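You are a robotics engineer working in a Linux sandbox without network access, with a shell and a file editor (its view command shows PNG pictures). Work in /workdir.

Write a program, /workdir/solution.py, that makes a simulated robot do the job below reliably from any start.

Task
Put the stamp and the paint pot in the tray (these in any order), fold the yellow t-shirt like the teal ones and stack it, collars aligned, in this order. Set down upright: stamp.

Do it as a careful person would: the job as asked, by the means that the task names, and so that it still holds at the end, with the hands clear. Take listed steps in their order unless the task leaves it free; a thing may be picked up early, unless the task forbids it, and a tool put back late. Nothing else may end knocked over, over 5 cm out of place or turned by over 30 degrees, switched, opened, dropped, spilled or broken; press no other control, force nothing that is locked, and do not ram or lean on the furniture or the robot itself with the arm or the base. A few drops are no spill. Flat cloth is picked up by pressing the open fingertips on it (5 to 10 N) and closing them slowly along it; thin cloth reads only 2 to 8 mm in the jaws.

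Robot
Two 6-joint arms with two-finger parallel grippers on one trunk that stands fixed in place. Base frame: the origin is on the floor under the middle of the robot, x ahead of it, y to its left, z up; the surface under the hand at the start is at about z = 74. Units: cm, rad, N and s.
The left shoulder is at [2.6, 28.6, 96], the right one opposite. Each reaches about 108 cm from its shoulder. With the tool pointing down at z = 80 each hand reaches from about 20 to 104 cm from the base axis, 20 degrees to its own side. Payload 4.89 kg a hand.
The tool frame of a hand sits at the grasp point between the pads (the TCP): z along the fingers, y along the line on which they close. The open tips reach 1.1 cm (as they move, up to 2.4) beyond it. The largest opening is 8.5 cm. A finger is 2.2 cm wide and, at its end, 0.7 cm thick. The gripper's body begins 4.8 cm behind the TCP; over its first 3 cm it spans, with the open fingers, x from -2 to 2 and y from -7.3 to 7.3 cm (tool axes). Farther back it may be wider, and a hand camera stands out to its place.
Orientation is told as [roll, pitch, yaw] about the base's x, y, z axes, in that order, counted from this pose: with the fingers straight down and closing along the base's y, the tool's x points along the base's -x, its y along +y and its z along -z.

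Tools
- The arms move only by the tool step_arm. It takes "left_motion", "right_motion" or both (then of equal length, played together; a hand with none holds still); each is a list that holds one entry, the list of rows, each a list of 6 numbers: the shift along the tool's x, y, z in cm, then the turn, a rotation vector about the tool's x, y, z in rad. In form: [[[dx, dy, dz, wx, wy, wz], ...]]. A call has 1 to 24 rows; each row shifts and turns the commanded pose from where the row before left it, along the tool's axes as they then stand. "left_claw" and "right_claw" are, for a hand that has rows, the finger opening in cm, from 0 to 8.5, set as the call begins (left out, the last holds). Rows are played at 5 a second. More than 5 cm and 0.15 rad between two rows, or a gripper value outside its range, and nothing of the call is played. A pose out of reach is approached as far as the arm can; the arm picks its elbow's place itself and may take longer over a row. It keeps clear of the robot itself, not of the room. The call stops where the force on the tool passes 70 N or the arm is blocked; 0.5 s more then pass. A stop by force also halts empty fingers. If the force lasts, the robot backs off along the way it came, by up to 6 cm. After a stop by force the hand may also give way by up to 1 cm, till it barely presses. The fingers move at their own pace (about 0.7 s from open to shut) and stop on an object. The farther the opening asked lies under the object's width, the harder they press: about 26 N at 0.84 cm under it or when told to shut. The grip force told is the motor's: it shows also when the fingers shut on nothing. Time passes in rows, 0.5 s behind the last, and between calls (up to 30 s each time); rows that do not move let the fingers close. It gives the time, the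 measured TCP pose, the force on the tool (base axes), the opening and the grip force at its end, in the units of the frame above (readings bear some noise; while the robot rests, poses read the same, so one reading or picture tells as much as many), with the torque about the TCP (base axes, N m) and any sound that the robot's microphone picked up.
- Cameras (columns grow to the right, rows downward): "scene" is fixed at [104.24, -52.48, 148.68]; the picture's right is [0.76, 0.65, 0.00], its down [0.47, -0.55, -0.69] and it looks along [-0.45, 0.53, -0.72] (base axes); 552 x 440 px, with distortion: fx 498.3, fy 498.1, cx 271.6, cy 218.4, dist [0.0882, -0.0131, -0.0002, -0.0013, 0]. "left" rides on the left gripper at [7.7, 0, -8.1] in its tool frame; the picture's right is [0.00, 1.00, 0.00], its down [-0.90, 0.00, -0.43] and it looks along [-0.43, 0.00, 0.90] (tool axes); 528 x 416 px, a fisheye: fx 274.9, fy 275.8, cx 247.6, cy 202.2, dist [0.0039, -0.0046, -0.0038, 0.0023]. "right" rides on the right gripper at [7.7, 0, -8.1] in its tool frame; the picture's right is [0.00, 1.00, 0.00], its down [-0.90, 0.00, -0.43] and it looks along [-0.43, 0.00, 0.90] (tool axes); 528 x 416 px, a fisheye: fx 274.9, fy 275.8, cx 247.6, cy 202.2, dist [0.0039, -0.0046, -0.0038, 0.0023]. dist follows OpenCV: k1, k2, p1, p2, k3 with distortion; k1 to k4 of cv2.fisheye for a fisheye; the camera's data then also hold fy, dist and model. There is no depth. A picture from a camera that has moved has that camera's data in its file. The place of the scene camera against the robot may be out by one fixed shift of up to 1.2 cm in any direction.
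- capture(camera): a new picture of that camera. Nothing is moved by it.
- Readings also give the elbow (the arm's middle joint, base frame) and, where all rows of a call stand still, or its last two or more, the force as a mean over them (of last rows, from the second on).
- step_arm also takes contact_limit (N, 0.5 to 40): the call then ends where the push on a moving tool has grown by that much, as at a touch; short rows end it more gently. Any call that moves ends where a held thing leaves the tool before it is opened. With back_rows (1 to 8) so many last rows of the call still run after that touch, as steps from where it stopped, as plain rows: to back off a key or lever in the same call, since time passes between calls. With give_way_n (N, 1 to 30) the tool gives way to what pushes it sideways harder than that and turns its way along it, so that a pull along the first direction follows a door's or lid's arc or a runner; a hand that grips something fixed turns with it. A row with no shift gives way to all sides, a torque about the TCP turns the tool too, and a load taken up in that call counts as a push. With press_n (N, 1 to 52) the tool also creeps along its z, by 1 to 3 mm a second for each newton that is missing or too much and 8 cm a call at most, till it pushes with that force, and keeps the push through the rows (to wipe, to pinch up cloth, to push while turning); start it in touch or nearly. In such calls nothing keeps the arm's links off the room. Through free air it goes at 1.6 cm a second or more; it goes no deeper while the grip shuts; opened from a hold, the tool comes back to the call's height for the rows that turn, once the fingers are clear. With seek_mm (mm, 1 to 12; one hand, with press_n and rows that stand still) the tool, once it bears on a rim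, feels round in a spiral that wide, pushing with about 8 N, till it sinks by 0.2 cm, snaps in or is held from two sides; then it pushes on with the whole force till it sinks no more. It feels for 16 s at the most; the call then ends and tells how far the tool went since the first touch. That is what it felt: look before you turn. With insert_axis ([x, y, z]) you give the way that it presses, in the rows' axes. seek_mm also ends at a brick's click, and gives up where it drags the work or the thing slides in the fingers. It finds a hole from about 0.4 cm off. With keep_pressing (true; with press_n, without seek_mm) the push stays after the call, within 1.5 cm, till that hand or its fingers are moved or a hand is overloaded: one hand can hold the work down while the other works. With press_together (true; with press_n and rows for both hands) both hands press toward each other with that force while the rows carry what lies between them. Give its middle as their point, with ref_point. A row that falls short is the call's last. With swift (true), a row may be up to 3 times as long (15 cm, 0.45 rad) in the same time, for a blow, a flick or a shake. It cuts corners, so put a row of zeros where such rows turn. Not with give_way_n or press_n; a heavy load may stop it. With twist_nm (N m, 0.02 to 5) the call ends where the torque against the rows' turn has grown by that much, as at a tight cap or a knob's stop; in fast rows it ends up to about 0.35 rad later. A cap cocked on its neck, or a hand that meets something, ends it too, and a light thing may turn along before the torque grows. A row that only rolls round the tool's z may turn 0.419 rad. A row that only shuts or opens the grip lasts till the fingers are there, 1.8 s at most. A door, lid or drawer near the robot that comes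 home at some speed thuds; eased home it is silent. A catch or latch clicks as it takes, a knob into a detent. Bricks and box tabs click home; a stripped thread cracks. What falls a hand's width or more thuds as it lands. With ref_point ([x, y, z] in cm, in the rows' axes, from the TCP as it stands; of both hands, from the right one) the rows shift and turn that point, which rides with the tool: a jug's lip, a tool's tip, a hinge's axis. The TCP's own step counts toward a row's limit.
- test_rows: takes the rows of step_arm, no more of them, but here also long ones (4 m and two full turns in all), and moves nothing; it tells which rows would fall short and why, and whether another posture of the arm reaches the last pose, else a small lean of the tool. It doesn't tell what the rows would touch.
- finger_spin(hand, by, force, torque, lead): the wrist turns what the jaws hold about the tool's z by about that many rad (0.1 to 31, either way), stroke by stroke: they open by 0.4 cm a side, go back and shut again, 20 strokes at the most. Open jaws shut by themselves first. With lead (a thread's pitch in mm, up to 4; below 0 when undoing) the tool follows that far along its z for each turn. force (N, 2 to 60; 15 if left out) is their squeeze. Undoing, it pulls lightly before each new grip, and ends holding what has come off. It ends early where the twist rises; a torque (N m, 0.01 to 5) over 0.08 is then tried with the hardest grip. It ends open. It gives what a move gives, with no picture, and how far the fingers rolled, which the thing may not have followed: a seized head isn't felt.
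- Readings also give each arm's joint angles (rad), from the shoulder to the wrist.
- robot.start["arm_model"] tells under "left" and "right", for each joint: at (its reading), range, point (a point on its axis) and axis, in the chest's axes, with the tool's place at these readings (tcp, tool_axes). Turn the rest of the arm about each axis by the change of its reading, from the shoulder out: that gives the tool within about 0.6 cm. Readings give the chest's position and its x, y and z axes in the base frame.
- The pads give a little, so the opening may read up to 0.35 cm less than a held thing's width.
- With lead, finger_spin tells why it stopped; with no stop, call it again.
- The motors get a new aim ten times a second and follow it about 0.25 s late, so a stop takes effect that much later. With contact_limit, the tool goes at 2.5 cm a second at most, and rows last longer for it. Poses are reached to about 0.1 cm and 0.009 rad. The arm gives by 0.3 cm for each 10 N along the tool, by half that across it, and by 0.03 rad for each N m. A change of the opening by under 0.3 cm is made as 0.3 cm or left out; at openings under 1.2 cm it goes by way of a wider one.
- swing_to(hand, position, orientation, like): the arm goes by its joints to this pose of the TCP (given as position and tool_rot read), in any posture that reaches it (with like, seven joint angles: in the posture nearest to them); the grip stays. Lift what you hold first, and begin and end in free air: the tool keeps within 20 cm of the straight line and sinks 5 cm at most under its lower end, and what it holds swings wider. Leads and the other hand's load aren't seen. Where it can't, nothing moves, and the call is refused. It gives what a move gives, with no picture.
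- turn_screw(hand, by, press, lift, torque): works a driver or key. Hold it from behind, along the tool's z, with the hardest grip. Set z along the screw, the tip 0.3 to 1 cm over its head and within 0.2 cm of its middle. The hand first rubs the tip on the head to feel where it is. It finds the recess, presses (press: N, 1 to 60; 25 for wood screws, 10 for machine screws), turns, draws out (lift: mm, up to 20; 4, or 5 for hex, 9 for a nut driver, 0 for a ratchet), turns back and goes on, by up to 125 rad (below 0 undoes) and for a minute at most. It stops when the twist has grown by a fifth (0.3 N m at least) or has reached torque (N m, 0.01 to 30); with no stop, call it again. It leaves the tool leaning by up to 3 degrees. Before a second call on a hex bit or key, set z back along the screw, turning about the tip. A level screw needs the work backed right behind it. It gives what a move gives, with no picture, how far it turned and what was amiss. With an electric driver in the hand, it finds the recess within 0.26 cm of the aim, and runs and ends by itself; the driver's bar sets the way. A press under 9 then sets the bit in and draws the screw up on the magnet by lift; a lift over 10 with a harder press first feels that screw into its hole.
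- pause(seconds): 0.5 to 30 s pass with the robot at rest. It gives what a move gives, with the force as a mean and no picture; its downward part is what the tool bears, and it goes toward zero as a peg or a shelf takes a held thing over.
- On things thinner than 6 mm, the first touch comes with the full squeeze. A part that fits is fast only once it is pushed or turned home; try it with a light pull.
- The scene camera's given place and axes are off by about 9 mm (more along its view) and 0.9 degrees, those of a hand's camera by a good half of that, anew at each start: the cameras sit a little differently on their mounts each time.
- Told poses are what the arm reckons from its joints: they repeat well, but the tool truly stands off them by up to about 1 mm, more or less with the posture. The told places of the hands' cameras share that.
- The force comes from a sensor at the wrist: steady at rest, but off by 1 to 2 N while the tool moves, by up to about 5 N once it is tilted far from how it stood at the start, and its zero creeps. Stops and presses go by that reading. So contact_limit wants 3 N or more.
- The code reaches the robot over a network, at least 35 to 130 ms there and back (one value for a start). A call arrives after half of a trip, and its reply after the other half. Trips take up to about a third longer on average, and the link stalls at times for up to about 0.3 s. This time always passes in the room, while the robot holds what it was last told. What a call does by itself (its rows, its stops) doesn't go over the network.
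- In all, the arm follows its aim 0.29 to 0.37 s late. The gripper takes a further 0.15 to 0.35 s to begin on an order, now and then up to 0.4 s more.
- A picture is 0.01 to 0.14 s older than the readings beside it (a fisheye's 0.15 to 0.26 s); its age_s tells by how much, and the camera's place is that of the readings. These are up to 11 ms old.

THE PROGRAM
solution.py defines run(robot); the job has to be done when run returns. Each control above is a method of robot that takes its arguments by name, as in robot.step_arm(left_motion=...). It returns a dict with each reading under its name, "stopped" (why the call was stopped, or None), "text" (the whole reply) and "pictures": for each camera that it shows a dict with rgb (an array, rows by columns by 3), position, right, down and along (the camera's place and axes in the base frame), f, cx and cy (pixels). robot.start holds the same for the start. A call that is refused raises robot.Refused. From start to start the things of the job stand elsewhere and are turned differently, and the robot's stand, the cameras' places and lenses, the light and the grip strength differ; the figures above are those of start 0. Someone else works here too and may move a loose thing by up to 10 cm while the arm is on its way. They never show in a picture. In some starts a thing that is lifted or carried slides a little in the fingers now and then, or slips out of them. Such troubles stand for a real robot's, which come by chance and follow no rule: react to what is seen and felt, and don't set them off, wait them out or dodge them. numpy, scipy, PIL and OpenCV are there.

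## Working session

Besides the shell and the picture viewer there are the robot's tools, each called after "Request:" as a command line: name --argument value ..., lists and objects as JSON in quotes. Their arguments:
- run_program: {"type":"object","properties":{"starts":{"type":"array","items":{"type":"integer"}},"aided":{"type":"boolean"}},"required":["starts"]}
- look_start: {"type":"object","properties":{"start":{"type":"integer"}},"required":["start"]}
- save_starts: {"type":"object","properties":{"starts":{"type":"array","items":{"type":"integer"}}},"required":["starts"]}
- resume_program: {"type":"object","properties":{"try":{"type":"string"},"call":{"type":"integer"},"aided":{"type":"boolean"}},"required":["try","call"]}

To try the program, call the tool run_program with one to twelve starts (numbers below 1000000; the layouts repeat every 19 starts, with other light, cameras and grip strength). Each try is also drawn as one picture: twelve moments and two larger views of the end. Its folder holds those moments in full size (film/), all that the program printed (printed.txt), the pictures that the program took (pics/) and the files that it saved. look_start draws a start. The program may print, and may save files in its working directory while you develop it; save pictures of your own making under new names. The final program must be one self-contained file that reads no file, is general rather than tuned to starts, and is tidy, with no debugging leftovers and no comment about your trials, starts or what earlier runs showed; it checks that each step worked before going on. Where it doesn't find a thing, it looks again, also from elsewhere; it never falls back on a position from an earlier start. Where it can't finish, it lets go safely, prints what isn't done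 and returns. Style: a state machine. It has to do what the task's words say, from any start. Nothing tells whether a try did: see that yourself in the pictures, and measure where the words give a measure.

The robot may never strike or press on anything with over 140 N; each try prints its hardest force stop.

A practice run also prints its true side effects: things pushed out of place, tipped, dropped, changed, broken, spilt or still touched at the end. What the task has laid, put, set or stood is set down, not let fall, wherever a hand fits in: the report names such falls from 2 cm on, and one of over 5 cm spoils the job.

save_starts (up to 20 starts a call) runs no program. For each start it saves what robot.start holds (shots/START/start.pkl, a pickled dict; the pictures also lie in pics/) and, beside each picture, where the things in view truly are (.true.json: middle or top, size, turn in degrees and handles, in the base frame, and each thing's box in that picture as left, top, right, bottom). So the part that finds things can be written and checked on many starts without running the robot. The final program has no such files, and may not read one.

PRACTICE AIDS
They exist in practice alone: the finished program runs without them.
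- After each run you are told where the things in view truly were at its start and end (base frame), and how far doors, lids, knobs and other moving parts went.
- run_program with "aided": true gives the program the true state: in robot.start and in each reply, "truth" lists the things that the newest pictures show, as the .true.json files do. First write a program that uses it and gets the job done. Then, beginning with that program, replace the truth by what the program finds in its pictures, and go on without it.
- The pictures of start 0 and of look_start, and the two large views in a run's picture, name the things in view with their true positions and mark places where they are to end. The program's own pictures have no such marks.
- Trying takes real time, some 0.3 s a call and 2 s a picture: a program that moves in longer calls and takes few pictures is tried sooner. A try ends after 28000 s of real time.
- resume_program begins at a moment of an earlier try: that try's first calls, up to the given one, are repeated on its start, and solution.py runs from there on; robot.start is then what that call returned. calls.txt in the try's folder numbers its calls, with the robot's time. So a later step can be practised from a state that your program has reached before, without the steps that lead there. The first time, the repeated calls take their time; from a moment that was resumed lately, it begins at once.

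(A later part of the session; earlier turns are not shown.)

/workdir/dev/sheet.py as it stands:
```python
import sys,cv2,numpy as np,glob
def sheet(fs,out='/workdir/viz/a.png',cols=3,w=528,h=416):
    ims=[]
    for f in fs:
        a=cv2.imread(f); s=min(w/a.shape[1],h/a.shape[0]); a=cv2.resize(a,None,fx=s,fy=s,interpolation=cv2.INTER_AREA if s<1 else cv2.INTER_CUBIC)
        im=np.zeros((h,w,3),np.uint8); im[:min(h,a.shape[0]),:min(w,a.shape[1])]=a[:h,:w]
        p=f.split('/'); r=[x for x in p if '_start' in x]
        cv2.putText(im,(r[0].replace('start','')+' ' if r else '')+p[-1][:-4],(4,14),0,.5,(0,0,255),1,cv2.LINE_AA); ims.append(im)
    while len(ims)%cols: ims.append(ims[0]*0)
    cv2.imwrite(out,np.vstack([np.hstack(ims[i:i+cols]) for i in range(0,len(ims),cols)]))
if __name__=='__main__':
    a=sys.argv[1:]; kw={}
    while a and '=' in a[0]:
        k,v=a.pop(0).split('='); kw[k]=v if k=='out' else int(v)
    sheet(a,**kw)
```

View /workdir/viz/a.png

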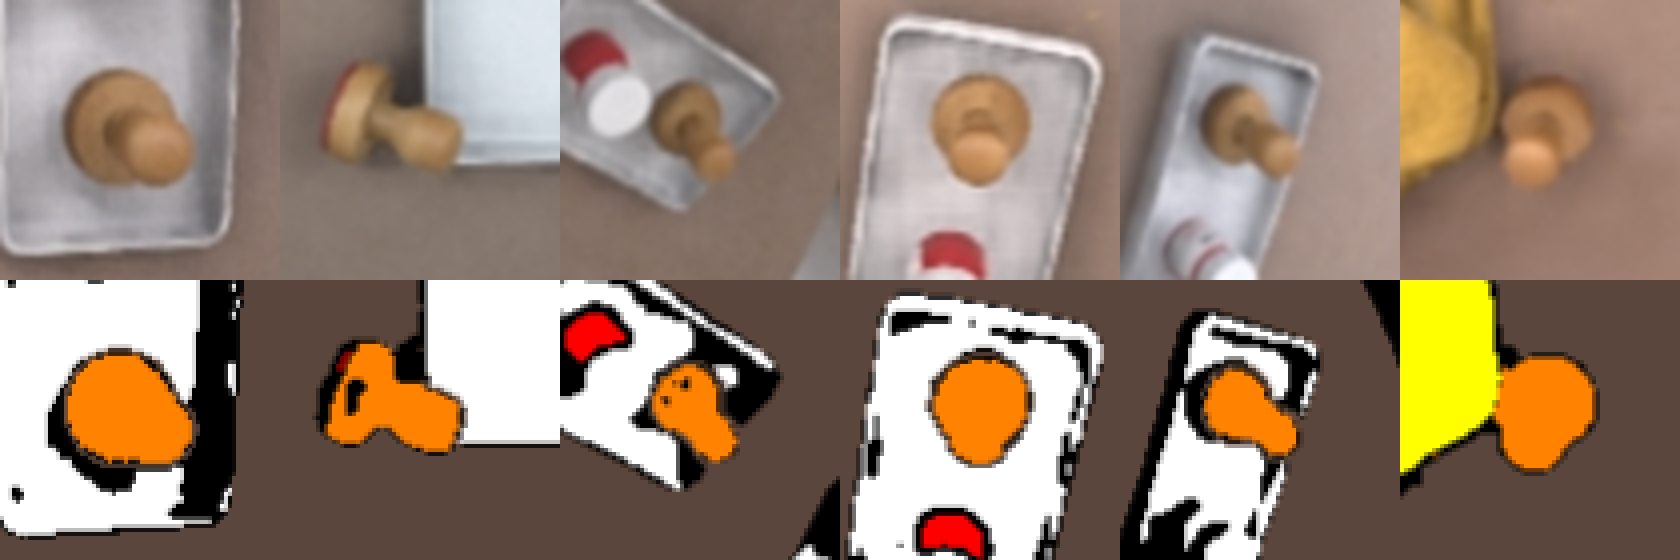

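```bash
cd /workdir && cat runs/019_start7/printed.txt | head -30; sed -n 1,60p runs/019_start7/log.txt | cut -c1-170; echo; head -30 runs/019_start4/printed.txt; sed -n 1,70p runs/019_start4/log.txt | cut -c1-170
```

```text
check_tray: the tray, the stamp or the paint pot is not seen
check_tray: the tray, the stamp or the paint pot is not seen
check_tray: the tray, the stamp or the paint pot is not seen
check_tray: the tray, the stamp or the paint pot is not seen
check_tray: the tray, the stamp or the paint pot is not seen
check_tray: the tray, the stamp or the paint pot is not seen
check_tray: the tray, the stamp or the paint pot is not seen
check_tray: the tray, the stamp or the paint pot is not seen
check_tray: the tray, the stamp or the paint pot is not seen
check_tray: the tray, the stamp or the paint pot is not seen
check_tray: the tray, the stamp or the paint pot is not seen
check_tray: the tray, the stamp or the paint pot is not seen
check_tray: the tray, the stamp or the paint pot is not seen
check_tray: the tray, the stamp or the paint pot is not seen
check_tray: the tray, the stamp or the paint pot is not seen
Giving up: 'check_tray' was tried 16 times.
Not done: the paint pot is not in the tray; the stamp is not in the tray; the yellow t-shirt is not folded and stacked
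 == survey @0 t=0 real 0
  #1 [3 +3.1 r3] l [ 80.  24. 116.] F[-0.4  0.4  0.4] g8.53 r [ 80. -24. 116.] F[-0.1 -0.1 -0.3] g8.53 
  #4 [7 +3.5 r2] l [ 66.  28. 124.] F[-0.4  0.3  0.2] g8.53 r [ 66. -28. 124.] F[ 0.4 -0.1  0.1] g8.53 
  #7 [10 +3.4 r3] l [ 80.  26. 116.] F[-0.4  0.3  0.7] g8.53 r [ 79.9 -26.  115.9] F[ 0.3 -0.1  0.2] g8.53 
  #10 [15 +4.6 r2] l [ 56.  20. 106.] F[ 0.2 -0.6  0.8] g8.53 r [ 80.4 -54.6 111. ] F[0.1 0.  0.3] g8.53 
 == check_tray @11 t=15 real 23
  #12 [18 +3.3 r2] l [ 70.8  12.1 119.2] F[-0.5  0.2  0.1] g8.53 r [ 55.9 -21.9 106.1] F[ 0.5 -0.3  0.1] g8.53 
 == put_away @13 t=18 real 27
  #14 [22 +3.6 r2] l [71.5 10.1 87.8] F[ 0.3  0.3 -0.9] g8.53 r [ 56.  -23.9 106.1] F[0.  0.3 0. ] g8.53 
  #16 [23 +1.9 r1] l [71.6 10.1 83.8] F[0.1 0.1 0.1] g7.06 
  #17 [26 +3.0 r2] l [71.6 10.1 77.9] F[-0.4  0.  -0.3] g7.06 contact_limit 
  #18 [29 +2.2 r2] l [71.6 10.1 77.8] F[-0.2 -0.1 -0.5] g4.18 
  #19 [30 +1.9 r2] l [71.5 22.1 81.6] F[ 0.1  0.5 -0.3] g4.18 
  #20 [33 +2.4 r2] l [71.5 22.1 78.2] F[-0.8  0.2  0.4] g4.18 contact_limit stopped in row 2 (left hand): the force on the tool changed by as much as was asked; the c
  #21 [34 +1.3 r1] l [71.5 22.1 78.2] F[-0.9  0.6 -0.3] g6.62 
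 == check_tray @21 t=34 real 40
  #22 [36 +1.3 r1] l [71.5 22.1 88.9] F[ 0.   0.1 -0.3] g6.62 
  #23 [38 +2.5 r2] l [ 70.9  12.2 119.2] F[-0.1  0.5 -0.2] g8.53 r [ 56.  -21.7 106.1] F[0.4 0.  0.1] g8.53 
  #25 [41 +2.7 r2] l [ 65.4  26.3 121.8] F[0.1 0.  0.3] g8.53 r [ 56.  -20.  106.1] F[ 0.  -0.3  0.2] g8.53 
  #27 [43 +2.6 r2] l [ 56.   32.2 106.1] F[-0.4  0.   1.1] g8.53 r [ 65.4  -1.8 122. ] F[-0.2  0.   0.2] g8.53 
check_tray: the tray, the stamp or the paint pot is not seen
  #29 [44 +1.2 r1] l [ 56.   32.2 106.1] F[-0.3  0.3  0.9] g8.53 
  #30 [45 +0.9 r1] r [ 65.4  -1.8 122. ] F[0.1 0.  0. ] g8.53 
 == check_tray @30 t=45 real 55
  #31 [48 +2.3 r2] l [ 70.9  12.2 119.2] F[-0.2  0.3 -0.3] g8.53 r [ 56.  -21.8 106. ] F[0.4 0.1 0. ] g8.53 
  #33 [50 +2.7 r2] l [ 65.3  26.3 122. ] F[-0.2  0.1  0.6] g8.53 r [ 56.  -20.1 106.1] F[ 0.1 -0.1 -0.2] g8.53 
  #35 [53 +2.6 r2] l [ 56.   32.2 105.9] F[-0.7 -0.4  0.1] g8.53 r [ 65.4  -1.7 121.9] F[0.  0.  0.2] g8.53 
check_tray: the tray, the stamp or the paint pot is not seen
  #37 [54 +1.2 r1] l [ 56.   32.2 105.9] F[-0.5 -0.6  0. ] g8.53 
  #38 [55 +0.9 r1] r [ 65.4  -1.8 121.9] F[0.  0.  0.3] g8.53 
 == check_tray @38 t=55 real 68
  #39 [57 +2.3 r1] l [ 71.   12.3 119.2] F[0.9 0.3 0.2] g8.53 r [ 56.1 -21.9 106. ] F[-0.2  0.2  0.1] g8.53 
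  #41 [60 +2.6 r2] l [ 65.3  26.3 121.9] F[1.1 0.2 0.8] g8.53 r [ 56.1 -20.1 106. ] F[-0.1 -0.4  0. ] g8.53 
  #43 [63 +2.6 r2] l [ 56.1  32.2 106. ] F[ 0.6 -0.2  0.2] g8.53 r [ 65.3  -1.8 122. ] F[0.2 0.1 0.2] g8.53 
check_tray: the tray, the stamp or the paint pot is not seen
  #45 [64 +1.2 r1] l [ 56.1  32.2 106. ] F[ 0.5 -0.7  0.2] g8.53 
  #46 [65 +0.9 r1] r [ 65.3  -1.8 122. ] F[0.3 0.  0. ] g8.53 
 == check_tray @46 t=65 real 80
  #47 [67 +2.4 r2] l [ 70.9  12.2 119.3] F[ 0.5 -0.6  0.5] g8.53 r [ 56.1 -21.7 105.9] F[0.3 0.1 0.2] g8.53 
  #49 [70 +2.7 r1] l [ 65.4  26.3 121.8] F[0.4 0.6 0.6] g8.53 r [ 56.1 -20.  106. ] F[ 0.3 -0.7  0.4] g8.53 
  #51 [72 +2.6 r2] l [ 56.1  32.2 106. ] F[ 0.2  0.3 -0.5] g8.53 r [ 65.4  -1.7 121.8] F[0.2 0.1 0.5] g8.53 
check_tray: the tray, the stamp or the paint pot is not seen
  #53 [74 +1.2 r1] l [ 56.1  32.2 106. ] F[ 0.2  0.4 -0.3] g8.53 
  #54 [74 +0.9 r1] r [ 65.4  -1.8 121.8] F[-0.2  0.   0.1] g8.53 
 == check_tray @54 t=74 real 91
  #55 [77 +2.3 r2] l [ 70.9  12.2 119.3] F[-0.1  0.2  0.7] g8.53 r [ 56.1 -21.8 106. ] F[ 0.6 -0.1  0.5] g8.53 
  #57 [80 +2.7 r2] l [ 65.4  26.3 121.8] F[0.3 1.2 0.6] g8.53 r [ 56.1 -20.1 106. ] F[0.3 0.  0.1] g8.53 
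  #59 [82 +2.7 r2] l [ 56.   32.2 106. ] F[ 0.6 -0.1 -0.1] g8.53 r [ 65.4  -1.7 121.9] F[ 0.  -0.1  0.7] g8.53 
check_tray: the tray, the stamp or the paint pot is not seen
  #61 [83 +1.2 r1] l [ 56.   32.2 106. ] F[0.3 0.2 0.2] g8.53 
  #62 [84 +0.8 r1] r [ 65.3  -1.8 121.9] F[-0.2  0.   0.3] g8.53 
 == check_tray @62 t=84 real 103
  #63 [87 +2.4 r2] l [ 70.8  12.2 119.3] F[-0.3  0.3  0.6] g8.53 r [ 56.1 -21.8 106. ] F[0.2 0.  0.5] g8.53 
  #65 [89 +2.6 r2] l [ 65.4  26.3 121.8] F[-0.1  0.1  0.4] g8.53 r [ 56.1 -20.  106. ] F[ 0.  -0.5  0.3] g8.53 
  #67 [92 +2.7 r2] l [ 55.9  32.2 106.1] F[-0.4  0.3  0.2] g8.53 r [ 65.3  -1.8 122. ] F[-0.1  0.   0.3] g8.53 
check_tray: the tray, the stamp or the paint pot is not seen
  #69 [93 +1.2 r1] l [ 55.9  32.3 106.1] F[-0.2  0.9  0.3] g8.53 
  #70 [94 +0.9 r1] r [ 65.3  -1.8 121.9] F[ 0.  -0.2  0.5] g8.53 
 == check_tray @70 t=94 real 116
  #71 [96 +2.3 r2] l [ 70.9  12.2 119.2] F[0.1 0.2 0.4] g8.53 r [ 56.  -21.7 105.9] F[0.3 0.  0.4] g8.53 

check_tray: the tray, the stamp or the paint pot is not seen
check_tray: the tray, the stamp or the paint pot is not seen
check_tray: the tray, the stamp or the paint pot is not seen
check_tray: the tray, the stamp or the paint pot is not seen
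check_tray: the tray, the stamp or the paint pot is not seen
check_tray: the tray, the stamp or the paint pot is not seen
check_tray: the tray, the stamp or the paint pot is not seen
check_tray: the tray, the stamp or the paint pot is not seen
check_tray: the tray, the stamp or the paint pot is not seen
check_tray: the tray, the stamp or the paint pot is not seen
check_tray: the tray, the stamp or the paint pot is not seen
check_tray: the tray, the stamp or the paint pot is not seen
check_tray: the tray, the stamp or the paint pot is not seen
check_tray: the tray, the stamp or the paint pot is not seen
Giving up: 'check_tray' was tried 16 times.
Not done: the paint pot is not in the tray; the yellow t-shirt is not folded and stacked
 == survey @0 t=0 real 0
  #1 [3 +3.1 r2] l [ 80.  24. 116.] F[ 0.4  0.1 -0.2] g8.53 r [ 79.9 -24.  116. ] F[-0.3 -0.3  1.4] g8.53 
  #4 [6 +3.4 r2] l [ 66.  28. 124.] F[-0.2  0.9  0.5] g8.53 r [ 66. -28. 124.] F[-0.1 -0.7  0.8] g8.53 
  #7 [10 +3.3 r2] l [ 80.  26. 116.] F[-0.4  0.3  0.7] g8.53 r [ 80. -26. 116.] F[ 0.5 -0.3  0.7] g8.53 
  #10 [15 +5.6 r3] l [ 56.  20. 106.] F[0.6 0.4 0.7] g8.53 r [ 85.1 -20.1 112.3] F[-0.2 -1.   0. ] g8.53 
 == check_tray @11 t=15 real 23
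  #12 [18 +3.1 r2] l [ 71.   52.2 119.2] F[-0.5  0.5  0.3] g8.53 r [ 56.  -20.1 105.8] F[-0.6  0.   0.7] g8.53 
 == put_away @13 t=18 real 27
  #14 [22 +3.7 r2] l [69.4 35.1 88.5] F[-0.1 -0.1  0.9] g8.53 r [ 56.  -20.1 105.8] F[-0.1 -0.4  1.3] g8.53 
  #16 [24 +1.8 r1] l [69.4 35.2 84.5] F[0.1 0.6 1.1] g5.64 
  #17 [27 +3.1 r2] l [69.4 35.2 78.4] F[ 0.  -0.2  0.7] g5.64 contact_limit 
  #18 [30 +2.5 r2] l [69.4 35.2 78.4] F[0.  0.2 0.9] g2.93 
  #19 [33 +3.1 r3] l [71.8 62.  82.2] F[-0.1  0.1  0.6] g2.93 
  #20 [35 +2.3 r2] l [71.8 62.  78.8] F[0.1 0.1 2.1] g2.93 contact_limit stopped in row 2 (left hand): the force on the tool changed by as much as was asked; the c
  #21 [36 +1.5 r1] l [71.8 62.  78.8] F[ 0.2 -0.5  1.1] g5.24 
 == check_tray @21 t=36 real 42
  #22 [38 +1.3 r1] l [71.8 62.  89. ] F[-0.4  0.4 -0.7] g5.24 
  #23 [40 +2.5 r2] l [ 71.2  52.1 119.2] F[-0.2  0.5  0.1] g8.53 r [ 56.  -20.1 105.8] F[-0.1 -1.1  1. ] g8.53 
 == put_away @24 t=40 real 48
  #25 [44 +3.8 r3] l [86.2 29.1 87.9] F[-0.1  0.   1.1] g8.53 r [ 56.  -20.1 105.8] F[-0.5 -0.3  1.2] g8.53 
  #27 [46 +1.8 r1] l [86.  29.3 83.8] F[0.  0.4 0.8] g7.04 
  #28 [49 +3.1 r2] l [86.  29.4 77.9] F[ 0.  -0.1  1.2] g7.04 contact_limit 
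  #29 [51 +2.3 r2] l [86.  29.4 77.9] F[ 0.2 -0.5  0.8] g4.12 
  #30 [55 +3.5 r4] l [80.7 62.  81.6] F[-0.3 -0.5 -1. ] g4.12 
  #31 [57 +2.3 r3] l [80.7 62.  78.3] F[-0.1  0.   1.6] g4.12 contact_limit stopped in row 2 (left hand): the force on the tool changed by as much as was asked; the c
  #32 [58 +1.4 r2] l [80.7 62.  78.3] F[-0.1 -0.3  0.9] g6.57 
 == check_tray @32 t=58 real 67
  #33 [60 +1.3 r1] l [80.7 62.  89. ] F[-0.4  0.4  0.6] g6.57 
  #34 [62 +2.7 r2] l [ 71.1  52.1 119.2] F[ 0.2  0.5 -0.1] g8.53 r [ 56.  -20.1 105.8] F[ 0.7 -0.3  1.1] g8.53 
  #36 [65 +2.5 r2] l [ 65.6  66.2 121.9] F[0.1 0.5 0.6] g8.53 r [ 56.  -20.1 105.8] F[-0.1 -1.4 -0.3] g8.53 
  #38 [68 +2.9 r2] l [ 56.1  45.1 105.9] F[-0.2 -0.1  0.7] g8.53 r [ 65.4  11.2 121.6] F[ 0.3 -0.8  1.2] g8.53 
check_tray: the tray, the stamp or the paint pot is not seen
  #40 [69 +1.2 r1] l [ 56.1  45.1 105.9] F[ 0.1 -0.1  0.9] g8.53 
  #41 [70 +0.9 r1] r [ 65.4  11.2 121.7] F[ 0.5 -0.8  1. ] g8.53 
 == check_tray @41 t=70 real 83
  #42 [73 +2.7 r2] l [ 71.1  52.2 119.2] F[-0.1  0.3  0.5] g8.53 r [ 56.  -20.1 106. ] F[-0.9 -1.2  1.1] g8.53 
  #44 [75 +2.6 r2] l [ 65.5  66.  122. ] F[0.1 0.1 0.2] g8.53 r [ 56. -20. 106.] F[-0.5 -0.3  1.2] g8.53 
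  #46 [78 +2.9 r2] l [ 56.   45.1 106. ] F[0.1 0.4 0.6] g8.53 r [ 65.5  11.1 121.9] F[ 0.5 -1.   1.3] g8.53 
check_tray: the tray, the stamp or the paint pot is not seen
  #48 [79 +1.2 r1] l [ 56.   45.1 106. ] F[0.5 0.3 0.9] g8.53 
  #49 [80 +0.9 r1] r [ 65.5  11.1 122. ] F[-0.2 -1.2  1.3] g8.53 
 == check_tray @49 t=80 real 95
  #50 [83 +2.7 r2] l [ 71.1  52.2 119.2] F[-0.1  0.   0.2] g8.53 r [ 56.2 -20.1 106. ] F[ 0.  -0.7  0.5] g8.53 
  #52 [86 +2.5 r1] l [ 65.5  66.1 121.9] F[0.2 0.5 0.4] g8.53 r [ 56.2 -20.1 106. ] F[-0.3 -1.2  1.4] g8.53 
  #54 [88 +3.0 r2] l [ 55.9  45.2 105.9] F[-0.1  0.   0.8] g8.53 r [ 65.6  11.1 121.9] F[ 0.3 -1.   0.4] g8.53 
check_tray: the tray, the stamp or the paint pot is not seen
  #56 [90 +1.1 r1] l [ 55.9  45.2 106. ] F[0.  0.1 0.1] g8.53 
  #57 [90 +0.9 r1] r [ 65.6  11.1 121.9] F[ 0.2 -1.   0.5] g8.53 
 == check_tray @57 t=90 real 106
  #58 [93 +2.7 r2] l [ 71.   52.1 119.3] F[-0.1 -0.3  0.1] g8.53 r [ 55.9 -19.9 106. ] F[-0.2 -0.9  1.3] g8.53 
  #60 [96 +2.6 r2] l [ 65.5  66.1 121.9] F[0.4 0.  0.3] g8.53 r [ 55.9 -19.9 106.1] F[ 0.5 -1.5  1. ] g8.53 
  #62 [99 +2.9 r2] l [ 56.2  45.  106. ] F[0.4 0.2 0.2] g8.53 r [ 65.5  11.1 121.9] F[ 0.  -0.8  0.8] g8.53 
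check_tray: the tray, the stamp or the paint pot is not seen
  #64 [100 +1.1 r1] l [ 56.2  45.  106. ] F[0.6 0.2 0.5] g8.53 
  #65 [101 +0.9 r1] r [ 65.6  11.1 121.9] F[ 0.8 -1.3  1.1] g8.53 
 == check_tray @65 t=101 real 118
  #66 [103 +2.7 r2] l [ 71.2  52.  119.3] F[-0.5  0.3  0.5] g8.53 r [ 56.1 -20.  106. ] F[-0.3 -1.6  0.6] g8.53 
  #68 [106 +2.4 r2] l [ 65.5  66.2 121.9] F[-0.1  0.9  0.4] g8.53 r [ 56.1 -20.  106. ] F[-0.6 -0.8  0.3] g8.53 
  #70 [109 +2.9 r2] l [ 56.   45.  106.1] F[0.1 0.9 0.4] g8.53 r [ 65.5  11.1 122. ] F[ 0.2 -1.1  1.2] g8.53 
check_tray: the tray, the stamp or the paint pot is not seen
  #72 [110 +1.1 r1] l [ 56.   45.  106.1] F[0.1 0.8 0.7] g8.53 
  #73 [111 +0.9 r1] r [ 65.5  11.1 122. ] F[ 0.1 -0.7  0.8] g8.53 
 == check_tray @73 t=111 real 130
  #74 [113 +2.7 r2] l [ 71.1  52.  119.3] F[-0.3  0.6  0.5] g8.53 r [ 56.1 -20.  106. ] F[ 0.1 -0.7  0.9] g8.53 
  #76 [116 +2.5 r2] l [ 65.6  66.1 121.9] F[0.6 0.3 0.2] g8.53 r [ 56.1 -20.  106. ] F[-0.5 -1.2  1.6] g8.53 
  #78 [119 +2.9 r2] l [ 56.   45.1 105.9] F[0.6 0.4 0.4] g8.53 r [ 65.5  11.2 121.9] F[-0.4 -1.6  1.1] g8.53 
check_tray: the tray, the stamp or the paint pot is not seen
  #80 [120 +1.1 r1] l [ 56.   45.1 105.9] F[0.3 0.7 0.5] g8.53 
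  #81 [121 +0.9 r1] r [ 65.5  11.2 121.9] F[-0.5 -1.6  0.9] g8.53 
 == check_tray @81 t=121 real 142
```

```bash
cd /workdir && for d in runs/01[0-6]_start17; do echo $d; ls $d $d/pics | tr '\n' ' ' | cut -c1-600; echo; done; cat runs/016_start17/printed.txt | cut -c1-220 | tail -30
```

```text
runs/010_start17
runs/010_start17: a1.png a2.png calls.txt film film.png log.txt pics printed.txt solution.py  runs/010_start17/pics: 116_right.json 116_right.png 122_right.json 122_right.png 128_left.json 128_left.png 129_right.json 129_right.png 136_right.json 136_right.png 141_right.json 141_right.png 

runs/011_start17
runs/011_start17: a0.png a1.png a3.png calls.txt film film.png log.txt pics printed.txt solution.py  runs/011_start17/pics: 117_right.json 117_right.png 118_right.json 118_right.png 125_scene.json 125_scene.png 129_right.json 129_right.png 136_right.json 136_right.png 137_left.json 137_left.png 140_left.json 140_left.png 142_left.json 142_left.png 144_left.json 144_left.png 146_left.json 146_left.png 152_right.json 152_right.png 

runs/012_start17
runs/012_start17: a0.png a1.png a3.png calls.txt film film.png log.txt pics printed.txt solution.py  runs/012_start17/pics: 117_right.json 117_right.png 118_right.json 118_right.png 125_scene.json 125_scene.png 129_right.json 129_right.png 131_left.json 131_left.png 136_right.json 136_right.png 137_left.json 137_left.png 139_left.json 139_left.png 140_scene.json 140_scene.png 142_left.json 142_left.png 144_left.json 144_left.png 146_left.json 146_left.png 152_right.json 152_right.png 

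runs/013_start17
runs/013_start17: a0.png a1.png a3.png calls.txt film film.png log.txt pics printed.txt solution.py  runs/013_start17/pics: 117_right.json 117_right.png 127_right.json 127_right.png 136_scene.json 136_scene.png 140_right.json 140_right.png 146_right.json 146_right.png 147_left.json 147_left.png 149_left.json 149_left.png 151_left.json 151_left.png 153_left.json 153_left.png 158_right.json 158_right.png 159_left.json 159_left.png 

runs/014_start17
runs/014_start17: a0.png a1.png a3.png calls.txt film film.png log.txt pics printed.txt solution.py  runs/014_start17/pics: 128_right.json 128_right.png 129_right.json 129_right.png 139_left.json 139_left.png 140_right.json 140_right.png 143_right.json 143_right.png 149_right.json 149_right.png 151_left.json 151_left.png 153_left.json 153_left.png 158_right.json 158_right.png 159_left.json 159_left.png 

runs/015_start17
runs/015_start17: a3.png calls.txt film film.png log.txt pics printed.txt solution.py  runs/015_start17/pics: 150_right.json 150_right.png 152_left.json 152_left.png 154_left.json 154_left.png 156_left.json 156_left.png 159_left.json 159_left.png 161_left.json 161_left.png 163_left.json 163_left.png 167_right.json 167_right.png 168_left.json 168_left.png 

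runs/016_start17
runs/016_start17: a3.png calls.txt film film.png log.txt pics printed.txt solution.py  runs/016_start17/pics: 151_right.json 151_right.png 153_left.json 153_left.png 155_left.json 155_left.png 157_left.json 157_left.png 159_left.json 159_left.png 161_left.json 161_left.png 167_right.json 167_right.png 168_left.json 168_left.png 
```

```bash
cd /workdir && python3 dev/sheet.py cols=5 w=380 h=300 runs/013_start17/pics/14[6-9]*.png runs/013_start17/pics/15[138]*.png runs/014_start17/pics/149*.png runs/014_start17/pics/15*.png runs/015_start17/pics/15[0469]*.png runs/015_start17/pics/167*.png runs/016_start17/pics/15[1579]*.png runs/016_start17/pics/167*.png; tail -40 runs/016_start17/solution.py | cut -c1-220; cat runs/015_start17/log.txt | cut -c1-200 | tail -22
```

```text
def top(b,h,name,Y=None):
    p=b.cap(h); brief(b); s=b.shirt(); Y=round(b.pose(h)[0][1]) if Y is None else Y
    o=ortho(p,45,125,Y-45,Y+45,74.4,0.15); save(name+'.png',grid(o,125,Y+45,0.15,s['own_corners']+[s['neck']] if s else ()))
    return ortho_pts(biggest(yellow(o)),125,Y+45,0.15)

def arc(p,q,hgt,n=6,zend=None):
    p=np.array(p,float); q=np.array(q,float)
    return [p+(q-p)*(1-np.cos(t))/2+[0,0,hgt*np.sin(t)] for t in np.linspace(0,np.pi,n+1)[1:]]
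def lookout(b,name,Y,X=70):
    b.move(left=[(b.pose('left')[0]+[0,0,9],None),pose('left',(70,Y+32,105))],right=[(b.pose('right')[0]+[0,0,9],None),pose('right',(X,Y-2,120),0,0.1)])
    b.still(['left','right'],1,8.5)
    return top(b,'right',name,Y)
def fwd(t,yaw,head=0): return Rz(head)@Rot.from_rotvec([0,-t,0]).as_matrix()@rot(0,0,yaw)
def level(h,p,head,tmin=0,maxd=80):
    for t in np.arange(tmin,1.2,0.03):
        R=fwd(t,0,head)
        if ik(h,p,R)[0]<maxd: return np.array(p,float),R
    raise ValueError((h,p))
def pinch2(b,tg,opening=4,press=7,ztop=76.9):
    ps={h:level(h,(*xy,80),head) for h,(xy,head) in tg.items()}
    b.move(claw={h:opening for h in tg},**{h:[(np.r_[p[:2],76.5]-9*R[:,2],R),(np.r_[p[:2],ztop],R)] for h,(p,R) in ps.items()})
    b.still(list(tg),3,None,press_n=press)
    o=b.still(list(tg),1,0,press_n=press)
    return all(o[h+'_finger_gap']>0.1 for h in tg)
def teal(b): print('   teal',[(t['centre'],t['yaw']) for t in b.truth if 'teal' in t['name']])
def run(robot):
    b=Bot(robot); Y=6
    c=np.array([79.5,-36.1]); ang=np.radians(-4); d=np.array([np.sin(ang),-np.cos(ang)])
    G=lambda a,z,t:(np.r_[c+d*a,z],fwd(t,-np.pi/2,ang+np.pi/2))
    p=b.cmd['right'][0]
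    b.move(right=[(p+[0,-2,2],None),G(-20,82,0.2),G(-13,86,0.3),G(-8,90,0.3)],step=2.5)
    b.cap('left'); teal(b)
    for a,z in ((-3,93),(2,92.5),(7,88.5),(11,83)):
        b.move(right=[G(a,z,0.3)],step=2.5)
        b.cap('left'); teal(b)
    b.move(right=[G(11,81.7,0.3)],step=2.5)
    b.still(['right'],1,3.5)
    b.move(right=[G(13,82.5,0.3),G(14,92,0.3),pose('right',(70,-36,108),0,0.1)],left=(np.array([72,-8,92.]),Rz(-np.pi/2)@fwd(0.8,0)))
    b.still(['right'],1,8.5)
    top(b,'right','a3',-30); b.cap('left'); print(b.shirt())
  [224.9 +1.5s real 11.3] l [51.12, -12.52, 95.44] F[0.1, -1.3, 1.6] gap 8.5 gf 0.0 r [77.29, -4.75, 77.86] F[-0.5, 0.4, 0.6] gap 0.51 gf 35.6 
   SHORT ['left', 'right'] [array([ 50., -22.,  90.]), array([ 80.1, -28.1,  86. ])] 
   teal [([79.5, -36.1, 77.1], -94.0), ([80.4, -37.3, 75.0], -97.0)]
  [228.0 +3.1s real 22.5] r [79.54, -33.06, 86.0] F[0.9, 0.0, -0.4] gap 0.47 gf 35.6 
   teal [([79.5, -36.1, 77.1], -94.0), ([80.4, -37.3, 75.0], -97.0)]
  [229.5 +1.5s real 11.4] r [79.21, -38.09, 85.52] F[0.5, 1.0, -0.8] gap 0.47 gf 36.1 
   teal [([79.5, -36.3, 77.1], -94.0), ([80.4, -37.3, 75.0], -97.0)]
  [230.8 +1.3s real 11.1] r [78.83, -43.05, 84.52] F[0.5, 0.3, -0.3] gap 0.47 gf 35.5 
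   teal [([79.5, -37.9, 77.1], -93.0), ([80.4, -37.6, 75.0], -96.0)]
  [231.9 +1.1s real 7.8] r [78.59, -47.07, 83.46] F[0.7, 0.4, -0.1] gap 0.47 gf 35.9 
   teal [([79.5, -37.9, 77.1], -93.0), ([80.4, -37.6, 75.0], -96.0)]
  [232.8 +0.9s real 6.7] r [78.5, -47.09, 81.55] F[0.3, -0.8, 2.2] gap 0.47 gf 35.5 
   teal [([79.5, -37.9, 77.1], -93.0), ([80.4, -37.6, 75.0], -96.0)]
  [234.3 +1.5s real 9.6] r [78.6, -47.06, 81.43] F[0.6, -0.1, 0.4] gap 3.47 gf 0.1 
  [237.0 +2.7s real 5.7] r [69.83, -35.91, 107.89] F[-0.3, -0.5, 0.1] gap 3.47 gf 0.1 
  [238.4 +1.4s real 0.8] r [69.8, -35.92, 107.99] F[0.0, -0.2, 0.7] gap 8.5 gf 0.1 
   shirt {'centre': [79.1, -37.4, 79.4], 'own_corners': [[89.3, -32.9, 79.6], [85.2, -41.1, 79.7], [82.5, -36.7, 78.8], [82.2, -29.9, 79.4]], 'neck': [90.9, -39.3, 78.3], 'lies_open': 0.29, 'top_z': 8
{'name': 'yellow t-shirt', 'centre': [79.1, -37.4, 79.4], 'corners': [[70.2, -25.2, 79.7], [67.7, -46.7, 79.1], [89.3, -47.5, 78.4], [90.7, -26.7, 77.6]], 'top_z': 81.8, 'own_corners': [[89.3, -32.9, 
```

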